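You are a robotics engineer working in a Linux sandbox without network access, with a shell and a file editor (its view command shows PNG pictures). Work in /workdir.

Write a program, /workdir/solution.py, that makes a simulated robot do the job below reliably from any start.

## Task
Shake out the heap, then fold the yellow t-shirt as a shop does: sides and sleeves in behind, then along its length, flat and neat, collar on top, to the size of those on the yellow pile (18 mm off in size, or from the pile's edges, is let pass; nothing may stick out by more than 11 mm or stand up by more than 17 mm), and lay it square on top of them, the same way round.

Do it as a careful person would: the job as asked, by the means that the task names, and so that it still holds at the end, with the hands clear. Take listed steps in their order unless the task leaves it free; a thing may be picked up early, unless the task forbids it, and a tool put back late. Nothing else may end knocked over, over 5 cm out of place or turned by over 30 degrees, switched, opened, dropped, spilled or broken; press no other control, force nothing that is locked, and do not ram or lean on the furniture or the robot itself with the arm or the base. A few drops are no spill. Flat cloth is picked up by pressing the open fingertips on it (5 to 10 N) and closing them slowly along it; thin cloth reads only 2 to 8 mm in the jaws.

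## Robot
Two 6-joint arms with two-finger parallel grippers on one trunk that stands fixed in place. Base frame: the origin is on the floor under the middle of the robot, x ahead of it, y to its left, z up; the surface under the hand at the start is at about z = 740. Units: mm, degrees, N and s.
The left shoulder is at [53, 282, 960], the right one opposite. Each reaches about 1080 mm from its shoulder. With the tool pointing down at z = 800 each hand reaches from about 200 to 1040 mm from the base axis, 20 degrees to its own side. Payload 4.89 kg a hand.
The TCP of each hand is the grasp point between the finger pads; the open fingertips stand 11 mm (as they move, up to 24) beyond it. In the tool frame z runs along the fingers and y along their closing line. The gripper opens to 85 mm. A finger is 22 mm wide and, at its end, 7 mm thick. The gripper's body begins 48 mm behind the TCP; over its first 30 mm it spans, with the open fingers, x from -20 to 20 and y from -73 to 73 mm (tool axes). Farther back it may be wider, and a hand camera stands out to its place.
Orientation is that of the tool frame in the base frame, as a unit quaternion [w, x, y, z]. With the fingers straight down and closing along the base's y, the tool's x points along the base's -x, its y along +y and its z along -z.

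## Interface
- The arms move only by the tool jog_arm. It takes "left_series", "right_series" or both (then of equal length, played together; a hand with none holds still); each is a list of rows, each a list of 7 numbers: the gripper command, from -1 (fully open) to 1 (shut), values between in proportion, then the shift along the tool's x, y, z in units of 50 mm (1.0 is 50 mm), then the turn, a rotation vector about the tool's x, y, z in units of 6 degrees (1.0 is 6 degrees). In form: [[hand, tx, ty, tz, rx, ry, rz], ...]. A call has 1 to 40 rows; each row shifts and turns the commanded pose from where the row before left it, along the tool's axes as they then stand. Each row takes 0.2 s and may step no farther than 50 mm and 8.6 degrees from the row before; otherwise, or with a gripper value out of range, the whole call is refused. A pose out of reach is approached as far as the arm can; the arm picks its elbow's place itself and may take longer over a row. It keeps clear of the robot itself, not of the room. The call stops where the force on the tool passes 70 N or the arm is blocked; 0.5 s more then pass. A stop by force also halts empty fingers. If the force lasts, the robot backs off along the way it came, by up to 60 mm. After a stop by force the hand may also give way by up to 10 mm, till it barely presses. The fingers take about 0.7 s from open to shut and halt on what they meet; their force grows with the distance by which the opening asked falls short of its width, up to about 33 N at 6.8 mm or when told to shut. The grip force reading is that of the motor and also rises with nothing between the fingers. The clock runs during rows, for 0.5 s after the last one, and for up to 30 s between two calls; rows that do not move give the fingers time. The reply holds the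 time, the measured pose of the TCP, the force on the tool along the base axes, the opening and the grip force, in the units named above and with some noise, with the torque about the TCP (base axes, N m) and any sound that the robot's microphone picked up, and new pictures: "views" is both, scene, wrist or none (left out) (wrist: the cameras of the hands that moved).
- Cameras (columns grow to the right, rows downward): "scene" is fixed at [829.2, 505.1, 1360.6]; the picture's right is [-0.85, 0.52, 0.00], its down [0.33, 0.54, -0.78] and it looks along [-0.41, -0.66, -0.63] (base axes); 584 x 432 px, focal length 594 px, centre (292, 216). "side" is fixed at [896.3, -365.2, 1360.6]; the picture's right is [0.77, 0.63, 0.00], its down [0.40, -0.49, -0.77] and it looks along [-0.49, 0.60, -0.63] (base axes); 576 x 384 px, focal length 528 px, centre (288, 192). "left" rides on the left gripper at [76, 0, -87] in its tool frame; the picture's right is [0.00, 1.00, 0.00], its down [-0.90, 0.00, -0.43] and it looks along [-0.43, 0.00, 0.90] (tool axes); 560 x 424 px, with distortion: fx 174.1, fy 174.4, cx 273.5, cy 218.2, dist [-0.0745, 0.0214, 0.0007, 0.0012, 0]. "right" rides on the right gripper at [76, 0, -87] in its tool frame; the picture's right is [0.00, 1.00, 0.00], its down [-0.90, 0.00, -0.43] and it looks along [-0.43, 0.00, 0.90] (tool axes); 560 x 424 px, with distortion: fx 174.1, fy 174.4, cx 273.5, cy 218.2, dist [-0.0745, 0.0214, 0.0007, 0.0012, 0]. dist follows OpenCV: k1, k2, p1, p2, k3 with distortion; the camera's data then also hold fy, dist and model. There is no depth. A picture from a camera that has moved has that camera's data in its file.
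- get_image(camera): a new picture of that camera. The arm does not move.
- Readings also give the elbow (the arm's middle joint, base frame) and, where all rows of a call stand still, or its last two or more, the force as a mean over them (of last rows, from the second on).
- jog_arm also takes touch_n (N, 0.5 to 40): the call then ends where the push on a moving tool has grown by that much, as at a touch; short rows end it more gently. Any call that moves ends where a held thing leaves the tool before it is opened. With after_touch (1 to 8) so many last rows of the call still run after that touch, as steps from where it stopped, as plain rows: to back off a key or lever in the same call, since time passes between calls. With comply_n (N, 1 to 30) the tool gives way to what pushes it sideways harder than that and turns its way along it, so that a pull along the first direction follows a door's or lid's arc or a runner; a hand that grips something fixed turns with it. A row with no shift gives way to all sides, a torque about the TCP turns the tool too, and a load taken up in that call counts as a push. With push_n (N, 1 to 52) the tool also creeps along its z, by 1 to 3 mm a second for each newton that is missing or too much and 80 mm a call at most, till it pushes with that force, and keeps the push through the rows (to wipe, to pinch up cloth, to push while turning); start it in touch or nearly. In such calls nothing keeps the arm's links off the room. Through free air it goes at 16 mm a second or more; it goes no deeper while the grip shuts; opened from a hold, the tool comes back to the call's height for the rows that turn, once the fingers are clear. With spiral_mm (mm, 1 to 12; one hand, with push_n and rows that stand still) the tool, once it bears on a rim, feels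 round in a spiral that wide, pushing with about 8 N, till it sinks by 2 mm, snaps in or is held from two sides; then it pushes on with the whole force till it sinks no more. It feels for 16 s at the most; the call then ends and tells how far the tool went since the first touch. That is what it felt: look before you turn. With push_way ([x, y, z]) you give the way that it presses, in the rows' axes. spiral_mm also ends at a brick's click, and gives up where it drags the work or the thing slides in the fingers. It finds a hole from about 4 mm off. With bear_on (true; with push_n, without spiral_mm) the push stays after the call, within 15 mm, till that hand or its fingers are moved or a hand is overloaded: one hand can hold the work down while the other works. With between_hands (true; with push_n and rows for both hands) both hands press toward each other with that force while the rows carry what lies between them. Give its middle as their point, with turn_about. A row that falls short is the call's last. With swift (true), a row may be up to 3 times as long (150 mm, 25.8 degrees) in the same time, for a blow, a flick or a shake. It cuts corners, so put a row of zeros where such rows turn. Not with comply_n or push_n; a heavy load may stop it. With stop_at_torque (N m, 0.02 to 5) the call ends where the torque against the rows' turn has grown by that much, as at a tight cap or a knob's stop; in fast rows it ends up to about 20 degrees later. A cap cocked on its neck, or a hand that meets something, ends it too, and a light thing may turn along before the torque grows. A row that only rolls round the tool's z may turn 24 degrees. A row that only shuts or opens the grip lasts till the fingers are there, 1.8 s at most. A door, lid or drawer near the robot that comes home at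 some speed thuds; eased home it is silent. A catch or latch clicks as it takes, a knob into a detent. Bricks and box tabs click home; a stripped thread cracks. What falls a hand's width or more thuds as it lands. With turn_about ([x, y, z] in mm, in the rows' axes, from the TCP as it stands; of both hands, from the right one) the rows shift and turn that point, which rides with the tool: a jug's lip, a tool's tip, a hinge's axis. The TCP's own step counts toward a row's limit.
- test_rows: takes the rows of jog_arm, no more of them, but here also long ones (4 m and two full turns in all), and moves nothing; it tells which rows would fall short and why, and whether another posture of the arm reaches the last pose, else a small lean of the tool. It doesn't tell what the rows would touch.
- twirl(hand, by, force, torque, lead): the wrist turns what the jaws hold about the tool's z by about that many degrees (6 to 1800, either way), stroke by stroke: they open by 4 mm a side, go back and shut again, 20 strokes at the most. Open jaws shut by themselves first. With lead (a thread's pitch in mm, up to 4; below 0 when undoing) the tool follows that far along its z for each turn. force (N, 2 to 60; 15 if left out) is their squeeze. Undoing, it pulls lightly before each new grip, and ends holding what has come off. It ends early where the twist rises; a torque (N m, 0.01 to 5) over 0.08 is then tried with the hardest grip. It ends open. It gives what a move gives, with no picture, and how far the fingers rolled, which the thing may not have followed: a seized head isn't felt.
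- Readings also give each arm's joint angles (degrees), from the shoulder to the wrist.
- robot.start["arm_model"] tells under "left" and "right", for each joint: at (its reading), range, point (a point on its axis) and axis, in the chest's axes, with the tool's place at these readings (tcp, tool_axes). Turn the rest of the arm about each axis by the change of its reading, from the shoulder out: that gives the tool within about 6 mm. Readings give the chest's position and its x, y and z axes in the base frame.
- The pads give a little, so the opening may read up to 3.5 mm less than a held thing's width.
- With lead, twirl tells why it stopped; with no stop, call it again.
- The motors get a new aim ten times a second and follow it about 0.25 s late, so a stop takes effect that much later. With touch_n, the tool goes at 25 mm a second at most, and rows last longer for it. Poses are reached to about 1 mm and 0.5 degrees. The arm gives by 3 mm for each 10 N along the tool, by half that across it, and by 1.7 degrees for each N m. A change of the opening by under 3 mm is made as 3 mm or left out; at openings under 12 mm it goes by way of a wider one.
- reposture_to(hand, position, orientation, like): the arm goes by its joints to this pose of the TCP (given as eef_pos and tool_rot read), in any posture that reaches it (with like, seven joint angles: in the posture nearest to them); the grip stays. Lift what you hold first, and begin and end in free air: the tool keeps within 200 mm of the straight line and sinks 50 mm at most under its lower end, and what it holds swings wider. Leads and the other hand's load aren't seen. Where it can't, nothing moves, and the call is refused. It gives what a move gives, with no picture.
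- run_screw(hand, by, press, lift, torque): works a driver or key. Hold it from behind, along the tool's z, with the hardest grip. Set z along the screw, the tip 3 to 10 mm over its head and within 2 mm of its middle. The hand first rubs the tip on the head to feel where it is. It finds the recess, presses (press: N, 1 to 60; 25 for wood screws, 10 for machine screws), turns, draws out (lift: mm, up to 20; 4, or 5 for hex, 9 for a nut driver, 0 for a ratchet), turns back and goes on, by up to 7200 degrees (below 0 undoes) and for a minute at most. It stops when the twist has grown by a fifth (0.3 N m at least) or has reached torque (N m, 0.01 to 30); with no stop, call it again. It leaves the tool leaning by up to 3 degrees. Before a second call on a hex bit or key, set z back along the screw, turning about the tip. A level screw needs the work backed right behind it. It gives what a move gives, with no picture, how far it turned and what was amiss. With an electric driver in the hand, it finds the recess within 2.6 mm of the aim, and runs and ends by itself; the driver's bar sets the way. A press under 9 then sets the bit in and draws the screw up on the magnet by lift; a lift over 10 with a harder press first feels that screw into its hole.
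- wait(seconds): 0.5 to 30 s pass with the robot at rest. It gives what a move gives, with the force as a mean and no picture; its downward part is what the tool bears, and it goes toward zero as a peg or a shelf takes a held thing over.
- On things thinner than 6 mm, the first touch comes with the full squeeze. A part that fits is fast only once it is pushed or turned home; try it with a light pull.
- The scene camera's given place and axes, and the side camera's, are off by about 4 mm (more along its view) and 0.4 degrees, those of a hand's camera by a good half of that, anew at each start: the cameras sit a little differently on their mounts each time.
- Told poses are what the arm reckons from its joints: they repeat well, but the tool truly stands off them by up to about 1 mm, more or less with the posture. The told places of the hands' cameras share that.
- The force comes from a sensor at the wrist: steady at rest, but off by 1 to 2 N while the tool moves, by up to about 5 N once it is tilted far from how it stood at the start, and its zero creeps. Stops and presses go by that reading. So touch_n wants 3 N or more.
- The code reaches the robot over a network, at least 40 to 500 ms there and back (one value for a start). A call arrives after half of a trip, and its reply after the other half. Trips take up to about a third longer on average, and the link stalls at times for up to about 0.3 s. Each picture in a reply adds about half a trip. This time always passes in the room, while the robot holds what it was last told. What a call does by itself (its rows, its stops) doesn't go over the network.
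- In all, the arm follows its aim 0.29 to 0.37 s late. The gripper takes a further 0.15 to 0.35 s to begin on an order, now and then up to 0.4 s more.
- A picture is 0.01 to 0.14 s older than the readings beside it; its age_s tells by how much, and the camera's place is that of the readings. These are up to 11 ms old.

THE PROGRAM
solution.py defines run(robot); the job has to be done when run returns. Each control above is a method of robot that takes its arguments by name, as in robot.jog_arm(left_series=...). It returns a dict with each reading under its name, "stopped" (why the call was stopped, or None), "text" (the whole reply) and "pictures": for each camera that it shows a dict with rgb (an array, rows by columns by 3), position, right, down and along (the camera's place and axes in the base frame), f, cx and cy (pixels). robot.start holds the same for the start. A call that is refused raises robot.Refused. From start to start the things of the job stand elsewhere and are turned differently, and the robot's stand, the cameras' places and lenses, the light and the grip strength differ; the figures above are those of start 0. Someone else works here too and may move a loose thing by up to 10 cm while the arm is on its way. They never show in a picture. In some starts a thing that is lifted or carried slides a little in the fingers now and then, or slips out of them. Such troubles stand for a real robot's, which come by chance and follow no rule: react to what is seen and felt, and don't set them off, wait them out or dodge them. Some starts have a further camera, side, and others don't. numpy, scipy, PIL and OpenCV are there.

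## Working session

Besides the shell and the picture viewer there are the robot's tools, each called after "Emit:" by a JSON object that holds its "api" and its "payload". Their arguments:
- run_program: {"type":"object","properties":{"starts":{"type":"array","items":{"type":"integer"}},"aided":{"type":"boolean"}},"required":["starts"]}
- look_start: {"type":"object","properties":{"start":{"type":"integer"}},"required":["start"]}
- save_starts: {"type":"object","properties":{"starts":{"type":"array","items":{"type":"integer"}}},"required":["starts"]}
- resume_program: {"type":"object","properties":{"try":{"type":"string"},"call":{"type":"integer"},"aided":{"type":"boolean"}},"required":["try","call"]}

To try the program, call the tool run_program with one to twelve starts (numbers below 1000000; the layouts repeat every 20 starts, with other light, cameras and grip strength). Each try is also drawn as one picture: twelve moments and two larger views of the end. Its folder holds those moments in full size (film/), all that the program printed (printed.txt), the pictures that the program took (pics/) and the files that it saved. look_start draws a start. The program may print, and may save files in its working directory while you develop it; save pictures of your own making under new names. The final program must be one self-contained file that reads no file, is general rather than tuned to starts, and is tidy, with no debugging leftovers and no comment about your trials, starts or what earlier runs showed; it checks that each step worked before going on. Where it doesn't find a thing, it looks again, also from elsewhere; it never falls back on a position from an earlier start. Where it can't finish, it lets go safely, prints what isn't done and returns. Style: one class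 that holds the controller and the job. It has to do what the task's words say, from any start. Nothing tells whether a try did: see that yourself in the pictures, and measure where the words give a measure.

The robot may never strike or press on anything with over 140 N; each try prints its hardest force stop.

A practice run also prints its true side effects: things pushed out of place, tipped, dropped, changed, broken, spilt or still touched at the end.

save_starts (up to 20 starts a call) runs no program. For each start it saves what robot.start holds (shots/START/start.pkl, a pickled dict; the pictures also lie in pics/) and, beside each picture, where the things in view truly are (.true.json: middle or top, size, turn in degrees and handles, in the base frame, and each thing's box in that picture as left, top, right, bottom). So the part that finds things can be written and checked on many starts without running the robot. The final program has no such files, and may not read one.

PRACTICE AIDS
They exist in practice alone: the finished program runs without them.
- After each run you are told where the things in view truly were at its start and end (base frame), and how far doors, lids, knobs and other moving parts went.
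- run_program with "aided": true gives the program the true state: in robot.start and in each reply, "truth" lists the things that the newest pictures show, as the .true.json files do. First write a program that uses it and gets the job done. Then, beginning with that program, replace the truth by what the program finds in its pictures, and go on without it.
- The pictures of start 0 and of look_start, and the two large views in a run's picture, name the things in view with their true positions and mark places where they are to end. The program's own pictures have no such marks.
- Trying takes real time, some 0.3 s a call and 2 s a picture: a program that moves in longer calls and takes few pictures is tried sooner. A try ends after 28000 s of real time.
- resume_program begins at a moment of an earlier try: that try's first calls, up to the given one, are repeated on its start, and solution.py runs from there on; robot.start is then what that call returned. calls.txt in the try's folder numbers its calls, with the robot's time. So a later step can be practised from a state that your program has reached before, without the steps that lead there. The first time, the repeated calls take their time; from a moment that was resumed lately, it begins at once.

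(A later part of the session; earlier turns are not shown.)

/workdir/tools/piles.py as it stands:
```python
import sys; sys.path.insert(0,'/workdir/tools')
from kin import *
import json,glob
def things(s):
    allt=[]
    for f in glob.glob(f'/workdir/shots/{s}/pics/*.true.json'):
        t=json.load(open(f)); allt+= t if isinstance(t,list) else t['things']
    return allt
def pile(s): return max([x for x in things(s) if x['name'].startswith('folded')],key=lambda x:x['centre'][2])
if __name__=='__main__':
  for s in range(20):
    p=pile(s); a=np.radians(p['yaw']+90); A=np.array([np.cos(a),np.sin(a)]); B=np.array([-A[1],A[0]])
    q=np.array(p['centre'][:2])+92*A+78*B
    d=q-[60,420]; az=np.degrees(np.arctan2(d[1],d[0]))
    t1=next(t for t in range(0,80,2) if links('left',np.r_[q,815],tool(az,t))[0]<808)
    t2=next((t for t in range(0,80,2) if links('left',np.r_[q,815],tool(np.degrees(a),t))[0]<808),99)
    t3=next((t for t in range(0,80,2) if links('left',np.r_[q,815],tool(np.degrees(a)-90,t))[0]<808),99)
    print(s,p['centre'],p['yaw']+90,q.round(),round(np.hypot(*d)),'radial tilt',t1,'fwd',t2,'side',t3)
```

```bash
cd /workdir && sed -n 660,1000p src/main.py; cat src/debug.py
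```

```text
    def lift_pair(self, height, widest):
        """Lift what both hands hold, stretch it and shake it."""
        self.move(*self.roomy(self.lifts(self.aim, height), 22))
        self.stretch(min(widest - self.span(), 130))
        self.shake(HANDS)

    def lay_wide(self):
        """Lay the shirt out by two corners that lie far apart; returns where they end up."""
        self.lift_pair(380, 540)
        self.lay(340, (770, self.lane))
        return [self.aim[h][:2] - [40, 0] for h in HANDS]

    def turn_over(self, shirt, corner, sleeve, scoop=False, bite=22):
        """Take the shirt by a hem corner and its sleeve, if the hands can, and lay it out sideways,
        the other face up."""
        inward = direction(heading(corner - sleeve) - 90)
        order = 1 if (shirt.points.mean(0) - corner) @ inward > 0 else -1
        if not self.take_pair(shirt, (corner, sleeve)[::order], (bite, 22)[::order], order * inward if scoop else None):
            return False
        self.lift_pair(550, SIDE_SPAN)
        if order > 0:
            self.lay(490, (FOLD_X + 190, self.clear + 305), 13)
        else:
            self.lay(490, (FOLD_X + 190, self.clear + 10 + self.span() / 2), -11)
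        return True

    def take_by_trailing_corner(self, shirt, ends):
        """From a shirt laid out by far corners, take the corner that trails and its neighbour."""
        tip = outermost(shirt.points, np.array([-1.0, 0.0]))
        nearby = [shirt.points[np.linalg.norm(shirt.points - end, axis=1) < 120] for end in ends]
        if not all(map(len, nearby)):
            return False
        ends = [outermost(points, unit([0.5, SIDE[h]])) for h, points in zip(HANDS, nearby)]
        end = min(ends, key=lambda e: np.linalg.norm(e - tip))
        if (ends[0] + ends[1])[0] / 2 - tip[0] > 280:
            return self.turn_over(shirt, end, tip, bite=12)
        return self.turn_over(shirt, tip, end)

    def take_by_side(self, shirt, body, sides):
        """Turn an open shirt over by a side that shows whole."""
        return body.fit > 0.72 and any(self.turn_over(shirt, corner, sleeve, scoop=body.fit > 0.82)
                                       for corner, sleeve in sides if corner is not None and sleeve is not None)

    def take_by_sleeves(self, shirt, sides):
        """Let the shirt hang from both sleeves, so that the hem falls free and front and back meet again."""
        tips = sorted((sleeve for _, sleeve in sides if sleeve is not None), key=lambda tip: -tip[1])
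        return len(tips) == 2 and any(self.take_pair(shirt, tips[::order]) for order in (1, -1)) and self.lay_wide()

    def slack(self):
        """The checks are strict at first and let a few millimetres more pass as time goes by."""
        return min(self.state["t"] / 150, 7.0)

    def lies_ready(self, body, flat):
        """Face down, flat and straight, with both sleeves spread, where the hands can fold it."""
        if not flat or body.face_up or body.fit < 0.9:
            return False
        middle, slack = flat.collar + BODY_LENGTH / 2 * flat.ahead, self.slack()
        return (abs(flat.ahead[0]) < 0.25 and abs(middle[0] - FOLD_X) < 50 and -25 < middle[1] - self.clear - 240 < 50
                and flat.lengths.min() > BODY_LENGTH - 12 - 3 * slack and np.ptp(flat.lengths) < 18 + 2 * slack
                and flat.widths.min() > BODY_WIDTH - 20 - 2 * slack and abs(flat.slant) < 4 + slack / 2
                and flat.sleeves.min() > 6000 - 350 * slack)

    def shake_out(self):
        """Work the shirt, step by step, from whatever state it is in till it lies ready to be folded."""
        ends, turns, hangs = None, 0, 0
        while self.state["t"] < TIME_LIMIT - 120:
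            shirt = self.find_shirt()
            body = self.find_body(shirt)
            if body.fit > (0.62 if turns or hangs else 0.72):
                flat, sides = self.measure_flat(shirt, body), self.find_sides(shirt, body)
                if self.lies_ready(body, flat):
                    return flat
                if (turns < 2 or body.face_up and turns < 5) and self.take_by_side(shirt, body, sides):
                    ends, turns = None, turns + 1
                    continue
                if hangs < 3 and (turns or not hangs) and (ends := self.take_by_sleeves(shirt, sides)):
                    turns, hangs = 0, hangs + 1
                    continue
                if 2 <= turns < 4 and self.take_by_side(shirt, body, sides):
                    ends, turns = None, turns + 1
                    continue
            if ends and self.take_by_trailing_corner(shirt, ends):
                ends, turns = None, 1
            else:
                ends, turns, hangs = self.take_by_far_corners(shirt), 0, 0
        raise RuntimeError("the shirt would not lie flat")

    # ---- folding ----

    def arch(self, goals, height, tilt, more_lean, stroke):
        """The legs that carry pinched points over to the goals, the fingers turning to point back,
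        and three more that stroke the edge flat as the open fingers are drawn out beyond."""
        legs = [{} for _ in range(11)]
        for h, goal in goals.items():
            start = self.aim[h]
            way = goal - start[:2]
            onward = unit(way)
            lean = start[4:] @ left_of(onward) * left_of(onward)
            swing = more_lean * unit(goals[OTHER[h]] - goal) - tilt * onward
            for leg, angle in zip(legs, np.linspace(0, np.pi, 9)[1:]):
                up = 0.39 * np.linalg.norm(way) * np.sin(angle) + height * min(1, 2 * angle / np.pi)
                leg[h] = pose(start[:2] + way * (1 - np.cos(angle)) / 2, up, start[3], lean + swing * angle / np.pi)
            for leg, (beyond, up) in zip(legs[8:], ((stroke / 2, 5), (stroke, 10), (stroke + 8, 100))):
                leg[h] = legs[7][h] + np.r_[beyond * onward, up, 0, 0, 0]
        return legs

    def fold_over(self, goals, height, tilt, stroke):
        """Carry the pinched edge over to the goals and let go."""
        legs = self.roomy((self.arch(goals, height, max(tilt - less, 0), lean, stroke)
                           for less, lean in ((0, 0), (0, 10), (12, 0), (12, 10), (25, 0), (25, 10), (40, 15))), 20)
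        self.move(*legs[:8], step=35)
        self.release(HANDS, *legs[8:], width=26, step=30)

    @staticmethod
    def looks(look, *place):
        """Fresh looks at the shirt, for a pinch that may have to be tried again."""
        for _ in range(3):
            yield look(*place)
        raise RuntimeError("the hands get no hold of the cloth")

    def fold_side(self, flat, side):
        """Fold a side in, by its sleeve and its hem corner."""
        outward = side * left_of(flat.ahead)
        turn = heading(outward * np.sign(outward[0]))
        hem = flat.lengths[1 + side]
        for shirt in self.looks(self.find_shirt):
            along, out = (shirt.points - flat.collar) @ flat.ahead, (shirt.points - flat.collar) @ outward
            arm, foot = (along > 90) & (along < 165), abs(along - hem + 28) < 12
            if not (arm.any() and foot.any()):
                raise RuntimeError("the shirt has been moved")
            sleeve = outermost(shirt.points[arm], outward, 5.0) - 12 * outward
            corner = flat.collar + (hem - 24) * flat.ahead + (out[foot].max() - 13) * outward
            points = dict(zip(HANDS, sorted((sleeve, corner), key=lambda p: -p[1])))
            if self.pinch({h: pose(points[h], 0, turn - 90 * SIDE[h], -6 * outward) for h in HANDS}, 35, -outward, 1.8):
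                break
        goals = {}
        for h in HANDS:
            held = self.aim[h][:2]
            beyond = -3 if points[h] is sleeve else 16
            goals[h] = held - outward * (2 * ((held - flat.collar) @ outward - self.pile.width / 2) + beyond)
        self.fold_over(goals, 20, 50, self.side_stroke)

    def check_sides(self, shirt, flat):
        """Both edges must run straight from the chest to the hem, as far apart as the pile is wide."""
        at = flat.collar @ flat.ahead
        found = np.array([edges(shirt.points, flat.ahead, at + s - 12, at + s + 12) for s in (60, 140, 240, 330, 415)])
        chest = found[:3].mean(0)
        outside = (found - chest) * [-1, 1]
        slack = self.slack()
        if (abs(np.ptp(chest) - self.pile.width + 10) > 11 + slack or abs(outside[:3]).max() > 8 + slack
                or outside[3:].max() > 10 + slack or outside[3:].min() < -24 - slack):
            raise RuntimeError("the sides are not folded straight")

    def end_points(self, shirt, ahead, inset):
        """Two points on the end of the folded shirt, this far in from its sides: the left one first."""
        end = (shirt.points @ ahead).max()
        right, left = edges(shirt.points, ahead, end - 60, end - 25)
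        return [across * left_of(ahead) - edges(shirt.points, left_of(ahead), across - 10, across + 10)[0] * ahead
                for across in (left - inset, right + inset)]

    def pinch_end(self, points, ahead, rolls, bite, tilt, least):
        """Scoop up all the layers at two points of an end (for the left and the right hand)."""
        width = bite + 6
        apart = unit(points[0] - points[1])
        for lean in (10, 15, 20):
            spots = {h: pose(point - (bite - width / 2) * ahead, 0, roll, -tilt * ahead - SIDE[h] * lean * apart)
                     for h, point, roll in zip(HANDS, points, rolls)}
            if self.room_along(self.approach(spots)) > 25:
                break
        return self.pinch(spots, width, -ahead, least)

    def fold_length(self, flat):
        """Bring the hem over to the shoulders, with the left hand at the farther corner."""
        ahead = flat.ahead
        away = left_of(ahead) * np.sign(left_of(ahead)[0])
        for shirt in self.looks(self.look_at_folded, flat.collar + BODY_LENGTH / 2 * ahead, 330):
            self.check_sides(shirt, flat)
            corners = sorted(self.end_points(shirt, ahead, 28), key=lambda p: -p[0])
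            if self.pinch_end(corners, ahead, [heading(away)] * 2, self.hem_bite, 9, 2.5):
                break
        collar = np.percentile(shirt.points @ ahead, 0.1)
        middle = edges(shirt.points, ahead, collar + 50, collar + 200).mean() * left_of(ahead)
        along = 2 * (collar + self.pile.length + 7) - np.mean([self.aim[h][:2] @ ahead for h in HANDS])
        self.fold_over({h: along * ahead + middle + SIDE[h] * self.span() / 2 * away for h in HANDS}, *self.hem_lay)
        return middle + (collar + self.pile.length / 2) * ahead

    side_stroke, hem_bite, hem_lay, drag = 40, 40, (28, 55, 48), 0

    # ---- stacking ----

    def measure_packet(self, shirt, ahead):
        """The place and size of the folded shirt, which must match the pile with nothing sticking out."""
        packet = fit_rectangle(shirt.points, heading(ahead))
        across = (shirt.points - packet.middle) @ left_of(direction(packet.turn))
        slack = self.slack()
        if (abs(packet.length - self.pile.length + 1) > 12 + slack or abs(packet.width - self.pile.width + 4) > 12 + slack
                or abs(across).max() - packet.width / 2 > 9 + slack):
            raise RuntimeError("the folded shirt does not match the pile")
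        return packet

    def stack(self, middle, ahead):
        """Take the folded shirt by its fold, let it hang and lay it on the pile, collar on top."""
        for shirt in self.looks(self.look_at_folded, middle, 250):
            packet = self.measure_packet(shirt, ahead)
            ahead = direction(packet.turn)
            rolls = [packet.turn - 90 * SIDE[h] for h in HANDS]
            if self.pinch_end(self.end_points(shirt, ahead, 27), ahead, rolls, 36, 6, 4.0):
                break
        span = self.span()
        held = (self.aim["left"] + self.aim["right"])[:2] / 2
        off_middle = (held - packet.middle) @ left_of(ahead)
        hanging = held - 100 * ahead
        lift = ((held - 10 * ahead, 55, 1), (held - 90 * ahead, 185, 1), (hanging, 290, 1),
                ((hanging + [600, 60]) / 2, 310, 0.5), ((600, 60), 310, 0))
        self.move(*self.roomy(([pair(place, up, span, share * packet.turn, 0, (12 + share * lean,) * 2)
                                for place, up, share in lift] for lean in (0, 6, 13, 20)), 22), step=35)
        pile, way = self.pile, direction(self.pile.turn)
        end = 18 - packet.length / 2
        steps = ((225 + self.drag, 300, 0.6), (212 + self.drag, 255, 0.6), (160 + self.drag, 203, 0.6),
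                 (50 + self.drag / 2, 98, 0.8), (0, 60, 1), (-25, 90, 1), (-28, 150, 0.5))
        stances = ((22, (15, 10), 28), (15, (25, 10), 28), (15, (25, 10), 14), (10, (30, 5), 12), (0, (30, 0), 0))
        legs = self.roomy(([pair(pile.middle + (end + max(along, -back)) * way + off_middle * left_of(way), up,
                                 span + 20 * (along < 0), pile.turn, share * pitch, leans) for along, up, share in steps]
                           for pitch, leans, back in stances), 25)
        self.on_pile = True
        self.move(legs[0], step=40, settle=2)
        self.move(*legs[1:5], step=25)
        self.release(HANDS, *legs[5:], step=25)

    def fault_on_pile(self):
        """What is amiss with the shirt on the pile, or None. It must stay within the pile's edges,
        and its print must lie whole where that of the shirt below does."""
        pile = self.pile
        if self.overview():
            return "the shirt is not on the pile"
        outline, logo = self.top_of_pile(pile.middle, 68.0)
        self.move(self.shifted(["right"], up=110))
        axes = np.array([direction(pile.turn), left_of(direction(pile.turn))]).T
        # The thin collar shows a little short, the round fold a little long.
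        outline = (outline - pile.middle) @ axes + [7, 0]
        if abs(np.array([outline.max(0), -outline.min(0)]) - [pile.length / 2, pile.width / 2]).max() > 15:
            return "the shirt's edges do not meet those of the pile"
        if len(logo) < 0.8 * len(pile.logo) or np.linalg.norm(logo.mean(0) - pile.logo.mean(0)) > 35:
            return "the shirt's front does not lie smooth on top"
        return None

    def take_off_pile(self):
        """If the shirt is not on the table, feel for it on the pile, lift it off and put it down."""
        if self.overview():
            self.on_pile = False
            return
        for offset in ((40, 0), (-40, 0), (0, 50), (0, -50)):
            self.opening["right"] = 46
            spot = self.pile.middle + offset
            self.move({"right": pose(spot, 260, 90), **self.parked("left")}, {"right": pose(spot, 130, 90)})
            self.move({"right": pose(spot, 30, 90)}, touch_n=3)
            if self.take_hold(["right"]):
                return self.put_down("right")
        raise RuntimeError("the shirt is not to be found")

    # ---- the job ----

    def let_go(self):
        """Open and raise the hands; what hangs from them is first put down on the clear part of the table."""
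        self.take_up_poses()
        carrying = [h for h in HANDS if h in self.holding and self.state[h + "_width"] >= 0.6 and self.aim[h][2] > 70][-1:]
        self.holding = set()
        free = [h for h in HANDS if h not in carrying]
        self.release(free, {h: self.aim[h] + [0, 0, max(0, 130 - self.aim[h][2]), 0, 0, 0] for h in free})
        for hand in carrying:
            self.put_down(hand)

    def fold_and_stack(self):
        flat = self.shake_out()
        for side in (1, -1):
            self.fold_side(flat, side)
        middle = self.fold_length(flat)
        self.find_pile()
        self.stack(middle, flat.ahead)

    def work(self):
        """Do the job; after a setback let go safely and go on from how the shirt then lies."""
        amiss = None
        for _ in range(24):
            try:
                if not self.pile:
                    self.find_pile()
                if self.on_pile:
                    amiss = self.fault_on_pile()
                    if not amiss or self.state["t"] > TIME_LIMIT - 550:
                        break
                    print(f"Beginning again: {amiss}.")
                    self.take_off_pile()
                amiss = "the shirt does not lie folded on the pile"
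                if self.state["t"] > TIME_LIMIT - 120:
                    break
                self.fold_and_stack()
            except (RuntimeError, self.robot.Refused) as setback:
                amiss = amiss or str(setback)
                print(f"Setback: {setback}.")
                try:
                    self.let_go()
                except (RuntimeError, self.robot.Refused) as trouble:
                    print(f"Setback while letting go: {trouble}.")
        print(f"Not done: {amiss}." if amiss else "The shirt lies folded on the pile.")


def run(robot):
    ShirtFolder(robot).work()


# ======== development only ========
import time, traceback
T0 = time.time()
LOG = open("log.txt", "w")
_print = print
def _log(*a):
    _print(*a, file=LOG, flush=True)
def _truth(self):
    for t in self.state.get("truth") or []:
        if t["name"] == "yellow t-shirt":
            return {k: t.get(k) for k in ("own_corners", "neck", "top_z", "lies_open", "corners")}
def _fmt(v):
    if isinstance(v, SimpleNamespace):
        return {k: _fmt(x) for k, x in vars(v).items() if not (isinstance(x, np.ndarray) and x.size > 12)}
    if isinstance(v, np.ndarray): return v.round(2 if abs(v).max() <= 1 else 0).tolist() if 0 < v.size < 13 else "arr"
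    if isinstance(v, (float, np.floating)): return round(float(v), 2)
    if isinstance(v, (list, tuple)): return [_fmt(x) for x in v]
    if isinstance(v, dict): return {k: _fmt(x) for k, x in v.items()}
    return v if not isinstance(v, np.bool_) else bool(v)
CALLS = [0]
CAP = 520
def _wrap(name, before=True, after=True, truth=False):
    if name not in ShirtFolder.__dict__: return
    f = ShirtFolder.__dict__[name]
    static = isinstance(f, staticmethod)
    g = f.__func__ if static else f
    def w(self, *a, **k):
        if before: _log(f"[t={self.state['t']:.0f} c{CALLS[0]}] > {name}", _fmt([x for x in a if not isinstance(x, SimpleNamespace)]), _fmt(k) or "")
        r = g(*a, **k) if static else g(self, *a, **k)
        if after: _log(f"[t={self.state['t']:.0f} c{CALLS[0]}] < {name}", _fmt(r), *(("w", self.state["left_width"], self.state["right_width"],
                        "aim", _fmt(self.aim["left"][:3]), _fmt(self.aim["right"][:3])) if name in ("pinch", "stretch") else ()), (_truth(self) or "") if truth else "")
        return r
    setattr(ShirtFolder, name, w)
_jog = ShirtFolder.jog
def jog(self, series, **o):
    CALLS[0] += 1
    if self.state["t"] > CAP: raise TimeoutError("dev cap")
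    try:
        _jog(self, series, **o)
    finally:
        if (self.state["stopped"] and "touch_n" not in o) or "out of reach" in self.state["text"]:
            _log("   STOP c%d" % CALLS[0], self.state["stopped"], [l for l in self.state["text"].split("\n") if "reach" in l], self.state["left_wrist_force"], self.state["right_wrist_force"])
ShirtFolder.jog = jog
for n in ("take_by_far_corners", "take_by_trailing_corner", "turn_over", "take_by_sleeves", "fold_side", "fold_length", "stack", "let_go", "take_off_pile"):
    _wrap(n, after=False)
for n in ("pinch", "stretch", "find_body", "find_sides", "measure_flat", "measure_pile", "lies_ready", "measure_packet"):
    _wrap(n, before=False)
for n in ("find_shirt", "look_at_folded", "fault_on_pile"):
    _wrap(n, before=False, truth=True)
_cs = ShirtFolder.check_sides
def check_sides(self, shirt, flat):
    at = flat.collar @ flat.ahead
    found = np.array([edges(shirt.points, flat.ahead, at + s - 12, at + s + 12) for s in (60, 140, 240, 330, 415)])
    chest = found[:3].mean(0)
    _log("   SIDES width-pile %.0f" % (np.ptp(chest) - self.pile.width), ((found - chest) * [-1, 1]).round().T.tolist(), "slack %.1f" % self.slack())
    _cs(self, shirt, flat)
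ShirtFolder.check_sides = check_sides
_mp = ShirtFolder.measure_packet
def measure_packet(self, shirt, ahead):
    p = fit_rectangle(shirt.points, heading(ahead))
    across = (shirt.points - p.middle) @ left_of(direction(p.turn))
    _log("   PACKET L %.0f W %.0f out %.0f pile %.0f %.0f" % (p.length, p.width, abs(across).max() - p.width / 2, self.pile.length, self.pile.width))
    return _mp(self, shirt, ahead)
ShirtFolder.measure_packet = measure_packet
_arch = ShirtFolder.arch
def arch(self, goals, height, tilt, lean, stroke):
    legs = _arch(self, goals, height, tilt, lean, stroke)
    self.arches = getattr(self, "arches", []) + [(tilt, lean, legs)]
    return legs
ShirtFolder.arch = arch
_roomy = ShirtFolder.roomy
def roomy(self, choices, enough=12.0):
    self.arches = []
    legs = _roomy(self, choices, enough)
    for tilt, lean, l in self.arches:
        if l is legs: _log("   ARCH tilt", tilt, "lean", lean, "room %.0f" % self.room_along(legs))
    return legs
ShirtFolder.roomy = roomy
def print(*a):
    _print(*a); _log("PRINT", *a)

def run(robot):
    f = ShirtFolder(robot)
    rng = np.random.default_rng(int(abs(robot.start['left_eef_pos'][0]) * 10 + abs(robot.start['right_eef_pos'][1]) * 1000))
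    v, drag = int(rng.integers(3)), int(rng.integers(2))
    f.hem_bite, f.hem_lay = ((40, (28, 55, 48)), (28, (30, 55, 40)), (40, (28, 30, 56)))[v]
    f.drag = 25 * drag
    _log("variant", v + 1, "drag", f.drag)
    try:
        f.work()
        _log("DONE t=%.0f" % f.state["t"], _truth(f))
    except TimeoutError as e:
        print("CAP", e)
    except Exception:
        traceback.print_exc()
    _log("END t=%.0f" % f.state["t"], _truth(f))
    piles = [t for t in f.state.get("truth") or [] if t["name"].startswith("folded")]
    if piles: _log("PILE", max(piles, key=lambda t: t["centre"][2]))
```

```bash
cd /workdir && python tools/piles.py 2>/dev/null | head -30; ls runs | tail -40; cat tools/brief.py; cat tools/dry.py
```

```text
0 [453.0, -319.0, 775.0] -12.0 [ 559. -262.] 845 radial tilt 0 fwd 0 side 0
1 [464.0, -292.0, 775.0] -24.0 [ 580. -258.] 854 radial tilt 0 fwd 0 side 0
2 [607.0, -213.0, 775.0] -20.0 [ 720. -171.] 886 radial tilt 0 fwd 0 side 0
3 [592.0, -295.0, 775.0] -21.0 [ 706. -255.] 934 radial tilt 6 fwd 6 side 14
4 [564.0, -412.0, 775.0] 7.0 [ 646. -323.] 946 radial tilt 10 fwd 18 side 10
5 [536.0, -289.0, 775.0] 10.0 [ 613. -196.] 828 radial tilt 0 fwd 0 side 0
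6 [562.0, -319.0, 775.0] 21.0 [ 620. -213.] 845 radial tilt 0 fwd 0 side 0
7 [487.0, -304.0, 775.0] -15.0 [ 596. -252.] 860 radial tilt 0 fwd 0 side 0
8 [561.0, -363.0, 775.0] 25.0 [ 611. -253.] 870 radial tilt 0 fwd 0 side 0
9 [512.0, -320.0, 775.0] -12.0 [ 618. -263.] 882 radial tilt 0 fwd 0 side 0
10 [588.0, -332.0, 775.0] 20.0 [ 648. -227.] 874 radial tilt 0 fwd 0 side 0
11 [436.0, -336.0, 775.0] 16.0 [ 503. -236.] 791 radial tilt 0 fwd 0 side 0
12 [509.0, -353.0, 775.0] 13.0 [ 581. -256.] 854 radial tilt 0 fwd 0 side 0
13 [562.0, -200.0, 775.0] -8.0 [ 664. -136.] 821 radial tilt 0 fwd 0 side 0
14 [555.0, -209.0, 775.0] -23.0 [ 670. -173.] 851 radial tilt 0 fwd 0 side 0
15 [457.0, -290.0, 775.0] 2.0 [ 546. -209.] 795 radial tilt 0 fwd 0 side 0
16 [598.0, -388.0, 775.0] -12.0 [ 704. -331.] 989 radial tilt 20 fwd 26 side 34
17 [465.0, -268.0, 775.0] 7.0 [ 547. -179.] 772 radial tilt 0 fwd 0 side 0
18 [517.0, -237.0, 775.0] 10.0 [ 594. -144.] 777 radial tilt 0 fwd 0 side 0
19 [618.0, -325.0, 775.0] -12.0 [ 724. -268.] 956 radial tilt 12 fwd 14 side 20
021_start39
022_start40
022_start41
022_start42
022_start43
022_start44
022_start45
022_start46
022_start47
022_start49
022_start51
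022_start53
022_start58
023_start0
023_start1
023_start2
024_start60
024_start61
024_start62
024_start63
024_start64
024_start65
024_start66
024_start67
024_start71
024_start73
024_start74
024_start76
025_start60
025_start61
025_start62
025_start63
025_start64
025_start65
025_start66
025_start67
025_start71
025_start73
025_start74
025_start76
import sys,re,ast
for r in sys.argv[1:]:
    print('##',r); out=[]; tr=None
    for l in open(f'runs/{r}/log.txt'):
        m=re.match(r"\[t=(\d+) c(\d+)\] ([<>]) (\w+) ?(.*)",l)
        if not m:
            if l.startswith(('END','DONE')):
                k=re.search(r"'top_z': ([\d.]+)",l); out.append('\n'+l[:10]+(' top %d'%(float(k[1])-785) if k else ''))
            elif not l.startswith('PILE'): out.append('\n  '+l.strip()[:170])
            continue
        t,c,d,n,rest=m.groups()
        if n=='find_shirt':
            k=re.search(r"'lies_open': ([\d.]+)",rest); out.append(f"\n{t:>4} c{c:<3} o{k[1] if k else '?'}")
        elif n=='look_at_folded':
            k=re.search(r"'top_z': ([\d.]+)",rest); out.append(f"\n{t:>4} c{c:<3} folded top {float(k[1])-740 if k else 0:.0f}")
        elif n=='find_body':
            b=ast.literal_eval(rest.strip()); import math; out.append(f" fit{b['fit']:.2f} {'UP' if b['face_up'] else 'dn'} {math.degrees(math.atan2(b['up'][1],b['up'][0])):4.0f}")
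        elif n=='measure_flat':
            b=ast.literal_eval(rest.strip())
            if b: out.append(" L%s W%s sl%.0f slv%s"%('/'.join('%d'%x for x in b['lengths']),'/'.join('%d'%x for x in b['widths']),b['slant'],'/'.join('%.1f'%(x/1000) for x in b['sleeves'])))
        elif n=='find_sides':
            b=ast.literal_eval(rest.strip()); out.append(' ['+' '.join(''.join(c if p else '-' for c,p in zip('cs',s)) for s in b)+']')
        elif n=='lies_ready': out.append(' READY' if 'True' in rest else '')
        elif n=='pinch': out.append(' p'+('!' if 'False' in rest else '')+'/'.join(re.findall(r"w ([\d.]+) ([\d.]+)",rest)[0]))
        elif d=='>': out.append(' '+{'take_by_far_corners':'FAR','take_by_trailing_corner':'TRAIL','turn_over':'t','take_by_sleeves':'T'}.get(n,n))
    print(''.join(out))
import sys,time; sys.path.insert(0,'/workdir/tools')
from fake import *
import main as M
from main import *
HALF=np.array([(177,0),(177,280),(205,270),(260,350),(150,435),(60,482),(0,468)],float)
def poly(P,blue=False):
    m=np.zeros(GRID.shape[:2],np.uint8); cv2.fillPoly(m,[np.rint((np.array(P,float)-CORNER)[:,::-1]/CELL).astype(np.int32)],1); m=m>0
    return SimpleNamespace(mask=m,points=GRID[m],blue=m&blue)
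def flat(hem,turn,blue=False,half=HALF):
    P=np.r_[half,half[::-1]*[-1,1]]; up=direction(turn)
    return poly(np.array(hem)+P[:,1:]*up+P[:,:1]*left_of(up),blue)
def closest(poses):
    S={h:arm_shape(h,poses[h])[1] for h in HANDS}; sh=np.linspace(0,1,24)[:,None]; best=(1e9,)
    for i,(a,b,r) in enumerate(S['left']):
        for j,(c,d,s) in enumerate(S['right']):
            D=np.linalg.norm((a+sh*(b-a))[:,None]-(c+sh*(d-c)),axis=2).min()-r-s
            if D<best[0]: best=(round(D),i,j)
    return best
f=ShirtFolder(Fake(10)); 
om=ShirtFolder.move
def mv(self,*legs,**k):
    path,_=self.plan(legs); r=min(map(room_at,path))
    if r<20: print('  room %.0f'%r,closest(min(path,key=room_at)),[ {h:p.round().tolist() for h,p in l.items()} for l in legs][-1])
    om(self,*legs,**k)
ShirtFolder.move=mv
ShirtFolder.look=lambda self,goals,height=6: (self.move(goals),[])[1]
cur=[None]
ShirtFolder.look_for_shirt=lambda self,goals,height=6: (self.look(goals),cur[0])[1]
def step(name,fn):
    t=f.robot.t; c=time.process_time(); print('==',name)
    try: r=fn()
    except RuntimeError as e: print('  ERR',e); r=None
    print('   %.0f s, cpu %.1f'%(f.robot.t-t,time.process_time()-c), r if isinstance(r,bool) else ''); f.holding=set(); return r
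_fo=ShirtFolder.arch
def arch(self,goals,height,tilt,lean,stroke):
    self.last=(tilt,lean); return _fo(self,goals,height,tilt,lean,stroke)
ShirtFolder.arch=arch
def set_pile(s):
    from piles import pile
    p=pile(s); f.pile=SimpleNamespace(middle=np.array(p['centre'][:2]),turn=p['yaw']+90,length=238,width=210)
    u=direction(f.pile.turn); d=GRID-f.pile.middle; f.tray=(abs(d@u)<140)&(abs(d@left_of(u))<128)
    f.clear=float(np.clip(GRID[f.tray][:,1].max()-8+45,-80,20)); f.lane=float(np.clip(f.clear+240,185,230))
if __name__=='__main__':
  for s in map(int,sys.argv[1:] or (16,11)):
    set_pile(s); clear,lane=f.clear,f.lane; print('################ layout',s,'clear',clear,'lane',lane)
    heap=poly([(511,206),(571,55),(718,72),(637,240)]); cur[0]=poly([(380,130),(880,100),(600,250)]); f.find_shirt()
    ends=step('far',lambda:f.take_by_far_corners(heap))
    for k in (1,-1):
        cur[0]=poly([(780,lane+260),(780,lane-260),(440,lane+k*90)]); f.find_shirt()
        step('trail corner %d'%k,lambda:f.take_by_trailing_corner(cur[0],[np.array([770,lane+250]),np.array([770,lane-250])]))
    for hem,turn in (((625,clear+480),-90),((625,clear),90),((835,lane),180),((370,lane),0)):
        cur[0]=flat(hem,turn,False); f.find_shirt(); b=f.find_body(cur[0]); fl=f.measure_flat(cur[0],b); print(round(b.fit,2),b.hem.round(),heading(b.up),b.face_up,f.lies_ready(b,fl),fl.sleeves)
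        sd=f.find_sides(cur[0],b); step(f'open {turn}',lambda:f.take_by_side(cur[0],b,sd)); f.find_shirt()
        step(f'sleeves {turn}',lambda:bool(f.take_by_sleeves(cur[0],sd)))
    for hem,turn in (((600,clear+490),-82),((660,clear+490),-98),((600,clear),82),((660,clear),98)):
        print('#### fold',hem,turn); up=direction(turn); hem=np.array(hem,float); L=left_of(up)
        cur[0]=flat(hem,turn); f.find_shirt(); fl=f.measure_flat(cur[0],f.find_body(cur[0]))
        for k in (1,-1): step('side',lambda:f.fold_side(fl,k)); print('   ',f.last)
        cur[0]=poly([hem+102*L,hem-102*L,hem+480*up-102*L,hem+480*up+102*L]); mid=step('length',lambda:f.fold_length(fl)); print('   ',f.last)
        cur[0]=poly([hem+244*up+102*L,hem+244*up-102*L,hem+480*up-102*L,hem+480*up+102*L])
        for f.drag in (0,25): step('stack',lambda:f.stack(hem+358*up,fl.ahead))
    cur[0]=None; step('off pile',f.take_off_pile)
```

```bash
cd /workdir && python tools/brief.py $(ls runs | grep ^025_ | head -6) 2>&1 | cut -c1-200 | head -220
```

```text
## 025_start60

  variant 3 drag 0
  14 c6   o0.17 fit0.24 dn   39 FAR p6.7/85.1
  37 c13  o0.31 p85.1/3.6 p4.8/3.6
  93 c28  o0.31 fit0.36 dn  -33 TRAIL t p7.6/5.6
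 128 c37  o0.64 fit0.68 dn    0 L414/426/398 W269/321 sl1 slv0.0/0.0 [cs --] T FAR p3.1/85.1
 155 c44  o0.37 p85.1/3.6 p6.7/3.6
 208 c59  o0.5 fit0.58 dn   51 TRAIL t p3.9/5.3
 245 c68  o0.85 fit0.89 UP -165 L448/443/451 W330/314 sl-1 slv4.9/1.6 [cs cs] t t p3.9/4.8
 277 c76  o0.87 fit0.91 dn   87 L428/441/444 W339/327 sl1 slv3.8/7.5 [cs -s] T p3.6/3.1
 310 c85  o0.76 fit0.89 dn    0 L357/356/351 W352/356 sl1 slv3.3/5.2 [cs -s] t p5.3/3.1
 341 c93  o0.93 fit0.97 dn  -90 L451/460/465 W348/341 sl-1 slv7.8/3.8 [cs cs] t p2.8/3.1
 367 c100 o0.94 fit0.92 UP  -87 L481/473/454 W336/324 sl0 slv6.9/8.3 [-s cs] t T p4.5/2.8
 404 c109 o0.74 fit0.89 dn    0 L348/355/352 W348/350 sl3 slv3.6/4.3 [cs cs] t p3.6/4.5
 434 c117 o0.87 fit0.90 UP  -87 L449/448/435 W339/325 sl-4 slv7.7/3.5 [cs cs] t p3.1/3.1
 461 c125 o0.86 fit0.87 dn  -87 L469/453/428 W311/332 sl9 slv4.2/5.3 [cs cs] T p3.1/5.9
 498 c134 o0.74 fit0.89 dn    0 L344/361/361 W346/346 sl-3 slv2.9/3.6 [cs cs] t p4.5/4.8
  PRINT CAP dev cap
END t=522  top -8
## 025_start61

  variant 3 drag 0
  13 c6   o0.17 fit0.24 dn   39 FAR p4.0/85.2
  37 c13  o0.29 p85.2/4.4 p5.2/4.4
  89 c28  o0.5 fit0.57 dn   54 TRAIL t p4.0/4.0
 121 c37  o0.85 fit0.83 UP -165 L435/428/445 W327/308 sl-2 slv7.5/5.0 [-s cs] t T p4.4/3.6
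 155 c46  o0.75 fit0.90 dn   -3 L386/365/336 W352/351 sl14 slv1.5/7.7 [cs cs] t p4.0/6.0
 188 c54  o0.91 fit0.98 UP  -90 L463/461/457 W350/348 sl1 slv7.3/3.6 [cs cs] t p4.0/3.2
 214 c61  o0.95 fit1.00 dn  -90 L476/479/480 W346/342 sl-0 slv3.9/6.9 [cs cs] T p7.5/3.6
 250 c70  o0.7 fit0.87 dn   -3 [cs cs] t p3.6/3.6
 279 c78  o0.84 fit0.95 dn  -90 L436/432/400 W346/346 sl15 slv0.5/7.0 [cs cs] t p3.6/4.0
 305 c85  o0.98 fit0.98 UP  -90 L479/475/468 W344/344 sl4 slv6.9/8.2 [cs cs] t p3.2/4.0
 333 c93  o0.95 fit0.95 dn  -87 L478/477/462 W336/334 sl-0 slv7.3/6.3 [cs cs] READY fold_side
 335 c94  o0.95 p3.2/4.0
  ARCH tilt 50 lean 0 room 40 fold_side
 353 c99  o0.74 p2.9/3.6
  ARCH tilt 50 lean 0 room 98 fold_length
 371 c104 folded top 32
  SIDES width-pile -12 [[-4.0, 1.0, 4.0, 4.0, 1.0], [-1.0, 2.0, -1.0, 0.0, -2.0]] slack 2.5 p6.4/3.6
  ARCH tilt 30 lean 0 room 22 stack
 399 c114 folded top 49
  PACKET L 241 W 208 out 1 pile 238 209 p10.0/7.5
  PRINT The shirt lies folded on the pile.
DONE t=440 top 38
END t=440  top 38
## 025_start62

  variant 3 drag 0
  17 c8   o0.17 fit0.25 dn -144 FAR p6.8/85.2
  41 c15  o0.3 p85.2/5.6 p8.1/4.4
  91 c30  o0.61 fit0.70 dn   18 TRAIL t p6.4/6.4
 126 c37  o0.85 fit0.86 UP  -96 L441/453/420 W331/309 sl18 slv0.0/11.6 [cs -s] t p4.8/4.8
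 151 c44  o0.97 fit0.97 dn  -93 L476/479/478 W345/336 sl1 slv7.5/5.3 [cs cs] T p5.6/4.8
 186 c53  o0.73 fit0.89 dn    0 L346/354/356 W350/348 sl-3 slv3.8/3.1 [cs cs] t p6.0/6.4
 217 c61  o0.92 fit0.98 dn  -87 L464/469/473 W345/339 sl-1 slv7.3/2.5 [cs -s] t p3.2/4.4
 241 c68  o0.94 fit0.94 UP  -87 L476/456/445 W336/341 sl2 slv7.2/7.0 [-s cs] t T p4.8/3.6
 278 c77  o0.75 fit0.90 dn    0 L333/380/378 W350/348 sl-20 slv9.3/0.8 [cs cs] t p3.6/6.0
 308 c85  o0.85 fit0.95 UP  -87 L403/403/399 W345/344 sl1 slv7.0/4.3 [cs cs] t p3.6/5.6
 334 c92  o0.97 fit0.98 dn  -93 L472/474/475 W340/341 sl1 slv7.7/7.0 [cs cs] READY fold_side
 336 c93  o0.97 p3.2/4.0
  ARCH tilt 50 lean 0 room 39 fold_side
 354 c98  o0.74 p6.0/3.2
  ARCH tilt 50 lean 0 room 77 fold_length
 372 c103 folded top 26
  SIDES width-pile -4 [[-2.0, -0.0, 2.0, -2.0, -7.0], [2.0, 0.0, -2.0, -4.0, -7.0]] slack 2.5 p!38.0/38.4
 384 c107 folded top 29
  SIDES width-pile -4 [[-4.0, 1.0, 4.0, -1.0, -2.0], [1.0, 1.0, -2.0, -5.0, -10.0]] slack 2.6 p!38.0/38.0
 398 c111 folded top 35
  SIDES width-pile -6 [[-6.0, 1.0, 6.0, 3.0, 3.0], [2.0, 1.0, -3.0, -8.0, -15.0]] slack 2.7 p!38.0/38.0
  PRINT Setback: the hands get no hold of the cloth. let_go
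 412 c116 o0.53 fit0.56 dn   84 FAR p6.0/84.8
 436 c123 o0.41 p85.2/6.8 p3.2/6.0
 491 c137 o0.52 fit0.55 dn  -54 TRAIL t p7.5/6.0
  PRINT CAP dev cap
END t=522  top -10
## 025_start63

  variant 2 drag 0
  13 c6   o0.17 fit0.26 dn -141 FAR p6.7/85.1
  37 c13  o0.34 p84.8/3.2 p3.2/3.2
  94 c27  o0.68 fit0.68 dn   87 TRAIL t p3.2/3.2
 124 c34  o0.9 fit0.91 UP  -84 L465/459/418 W340/339 sl-2 slv7.4/2.9 [-s cs] t T p3.2/6.7
 162 c43  o0.73 fit0.89 dn    0 L348/373/375 W348/348 sl-7 slv4.8/2.2 [cs cs] t p4.5/4.8
 193 c51  o0.82 fit0.91 UP  -84 L394/415/419 W342/345 sl-15 slv12.4/0.5 [cs cs] t p4.8/3.8
 221 c59  o0.91 fit0.90 dn  -90 L467/462/438 W334/328 sl1 slv7.2/5.8 [-s cs] T p3.5/3.8
 255 c68  o0.74 fit0.89 dn    0 L404/376/336 W344/348 sl16 slv0.8/7.5 [cs cs] t p4.8/3.8
 285 c76  o0.91 fit0.96 dn  -90 L457/453/465 W349/344 sl-2 slv8.0/3.4 [cs cs] t p3.2/3.5
 312 c83  o0.94 fit0.95 UP  -90 L470/469/448 W342/339 sl1 slv7.3/7.4 [-s cs] t T p3.2/3.8
 345 c92  o0.7 fit0.87 dn    0 [cs cs] t p3.8/4.5
 376 c100 o0.91 fit0.96 UP  -87 L457/458/453 W345/340 sl1 slv7.3/3.6 [cs cs] t p4.5/4.8
 405 c108 o0.94 fit0.94 dn  -93 L468/470/436 W341/342 sl0 slv7.3/6.7 [-s -s] FAR p3.8/85.1
 435 c115 o0.36 p85.1/3.5 p5.8/3.2
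 492 c130 o0.55 fit0.60 dn   54 TRAIL t p3.2/3.8
 523 c138 o0.96 fit0.96 UP  120 L460/464/473 W338/335 sl2 slv7.4/7.8 [cs cs] t t
  PRINT CAP dev cap
END t=523  top -20
## 025_start64

  variant 1 drag 25
  13 c6   o0.17 fit0.25 dn   33 FAR p6.5/85.2
  36 c13  o0.34 p85.2/5.5 p3.6/4.8
  92 c28  o0.36 fit0.41 dn  -21 TRAIL t p8.4/6.8
 130 c37  o0.43 fit0.52 dn  159 FAR p4.8/85.2
 155 c44  o0.37 p85.2/6.5 p3.6/6.0
 209 c59  o0.69 fit0.69 dn   72 TRAIL t p2.9/5.5
 240 c66  o0.86 fit0.80 UP  111 L461/447/377 W325/270 sl-5 slv3.8/7.1 [-s cs] t p4.0/3.1
 270 c73  o0.97 fit0.97 dn   96 L465/464/468 W342/343 sl1 slv4.7/7.8 [cs cs] T p4.0/3.6
 300 c82  o0.76 fit0.90 dn    0 L361/367/363 W342/348 sl2 slv3.6/3.7 [cs cs] t p4.3/7.2
 330 c90  o0.89 fit0.96 dn  -90 L434/441/398 W346/348 sl18 slv0.9/9.6 [cs cs] t p3.1/3.6
 356 c97  o0.97 fit0.97 UP  -93 L471/468/468 W345/335 sl-0 slv7.6/6.4 [cs cs] t p4.0/2.4
 382 c104 o0.97 fit0.97 dn  -99 L469/467/470 W344/341 sl0 slv7.3/6.5 [cs -s] READY fold_side
 383 c105 o0.97 p2.4/6.5
  ARCH tilt 50 lean 0 room 40 fold_side
 400 c110 o0.75 p3.1/3.1
  ARCH tilt 50 lean 0 room 92 fold_length
 418 c115 folded top 35
  SIDES width-pile -16 [[-3.0, 0.0, 2.0, 0.0, -3.0], [0.0, 0.0, -0.0, -3.0, -3.0]] slack 2.8 p!38.4/38.4
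 430 c119 folded top 35
  SIDES width-pile -16 [[-3.0, -0.0, 3.0, 1.0, -3.0], [-1.0, 0.0, 1.0, -3.0, -4.0]] slack 2.9 p!38.4/37.6
 443 c123 folded top 35
  SIDES width-pile -15 [[-3.0, -0.0, 3.0, 2.0, -2.0], [-1.0, 0.0, 1.0, -3.0, -6.0]] slack 3.0 p7.6/3.6
  ARCH tilt 55 lean 10 room 25
  STOP c126 stopped in row 18 (right hand): the arm was blocked (forearm on something outside); the commanded pose is now the measured one [] [-0.5, 1.8, 1.5] [3.7, -1.2, 2
  PRINT Setback: a move ended early (stopped in row 18 (right hand): the arm was blocked (forearm on something outside); the commanded pose is now the measured one). let_go
 462 c128 o0.28 fit0.40 dn  -96 FAR p6.8/85.2
 484 c135 o0.24 p85.2/4.0 p3.6/4.0
  PRINT CAP dev cap
END t=521  top 355
## 025_start65

  variant 2 drag 25
  14 c6   o0.17 fit0.25 dn   36 FAR p6.8/85.2
  39 c13  o0.23 p84.8/6.0 p5.3/6.0
  98 c28  o0.48 fit0.57 UP   48 TRAIL t p3.6/6.5
 138 c37  o0.59 fit0.68 dn  105 [c- --] T FAR p2.7/85.2
 168 c44  o0.38 p85.2/3.6 p3.6/3.6
 223 c58  o0.45 fit0.51 dn  -45 TRAIL t p5.3/6.5
 264 c66  o0.55 fit0.59 dn -168 FAR p4.1/85.2
 294 c73  o0.37 p85.2/4.8 p3.2/4.8
 354 c87  o0.62 fit0.60 dn  -69 TRAIL t p4.8/2.0
 391 c95  o0.91 fit0.97 UP  -87 L467/455/456 W338/339 sl-0 slv6.7/3.3 [cs cs] t p3.2/4.4
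 420 c103 o0.96 fit0.97 dn  -93 L469/473/471 W342/339 sl-1 slv8.0/5.7 [cs cs] READY fold_side
 422 c104 o0.96 p2.7/3.2
  ARCH tilt 50 lean 0 room 40 fold_side
 440 c109 o0.73 p3.2/3.6
  ARCH tilt 50 lean 0 room 107 fold_length
 459 c114 folded top 46
  SIDES width-pile -17 [[-5.0, 1.0, 4.0, 6.0, -0.0], [4.0, -1.0, -3.0, -1.0, -5.0]] slack 3.1 p6.0/3.6
  ARCH tilt 43 lean 10 room 32 stack
 491 c124 folded top 52
  PACKET L 238 W 200 out 2 pile 237 211 p7.1/7.1
  PRINT CAP dev cap
END t=522  top 43
```

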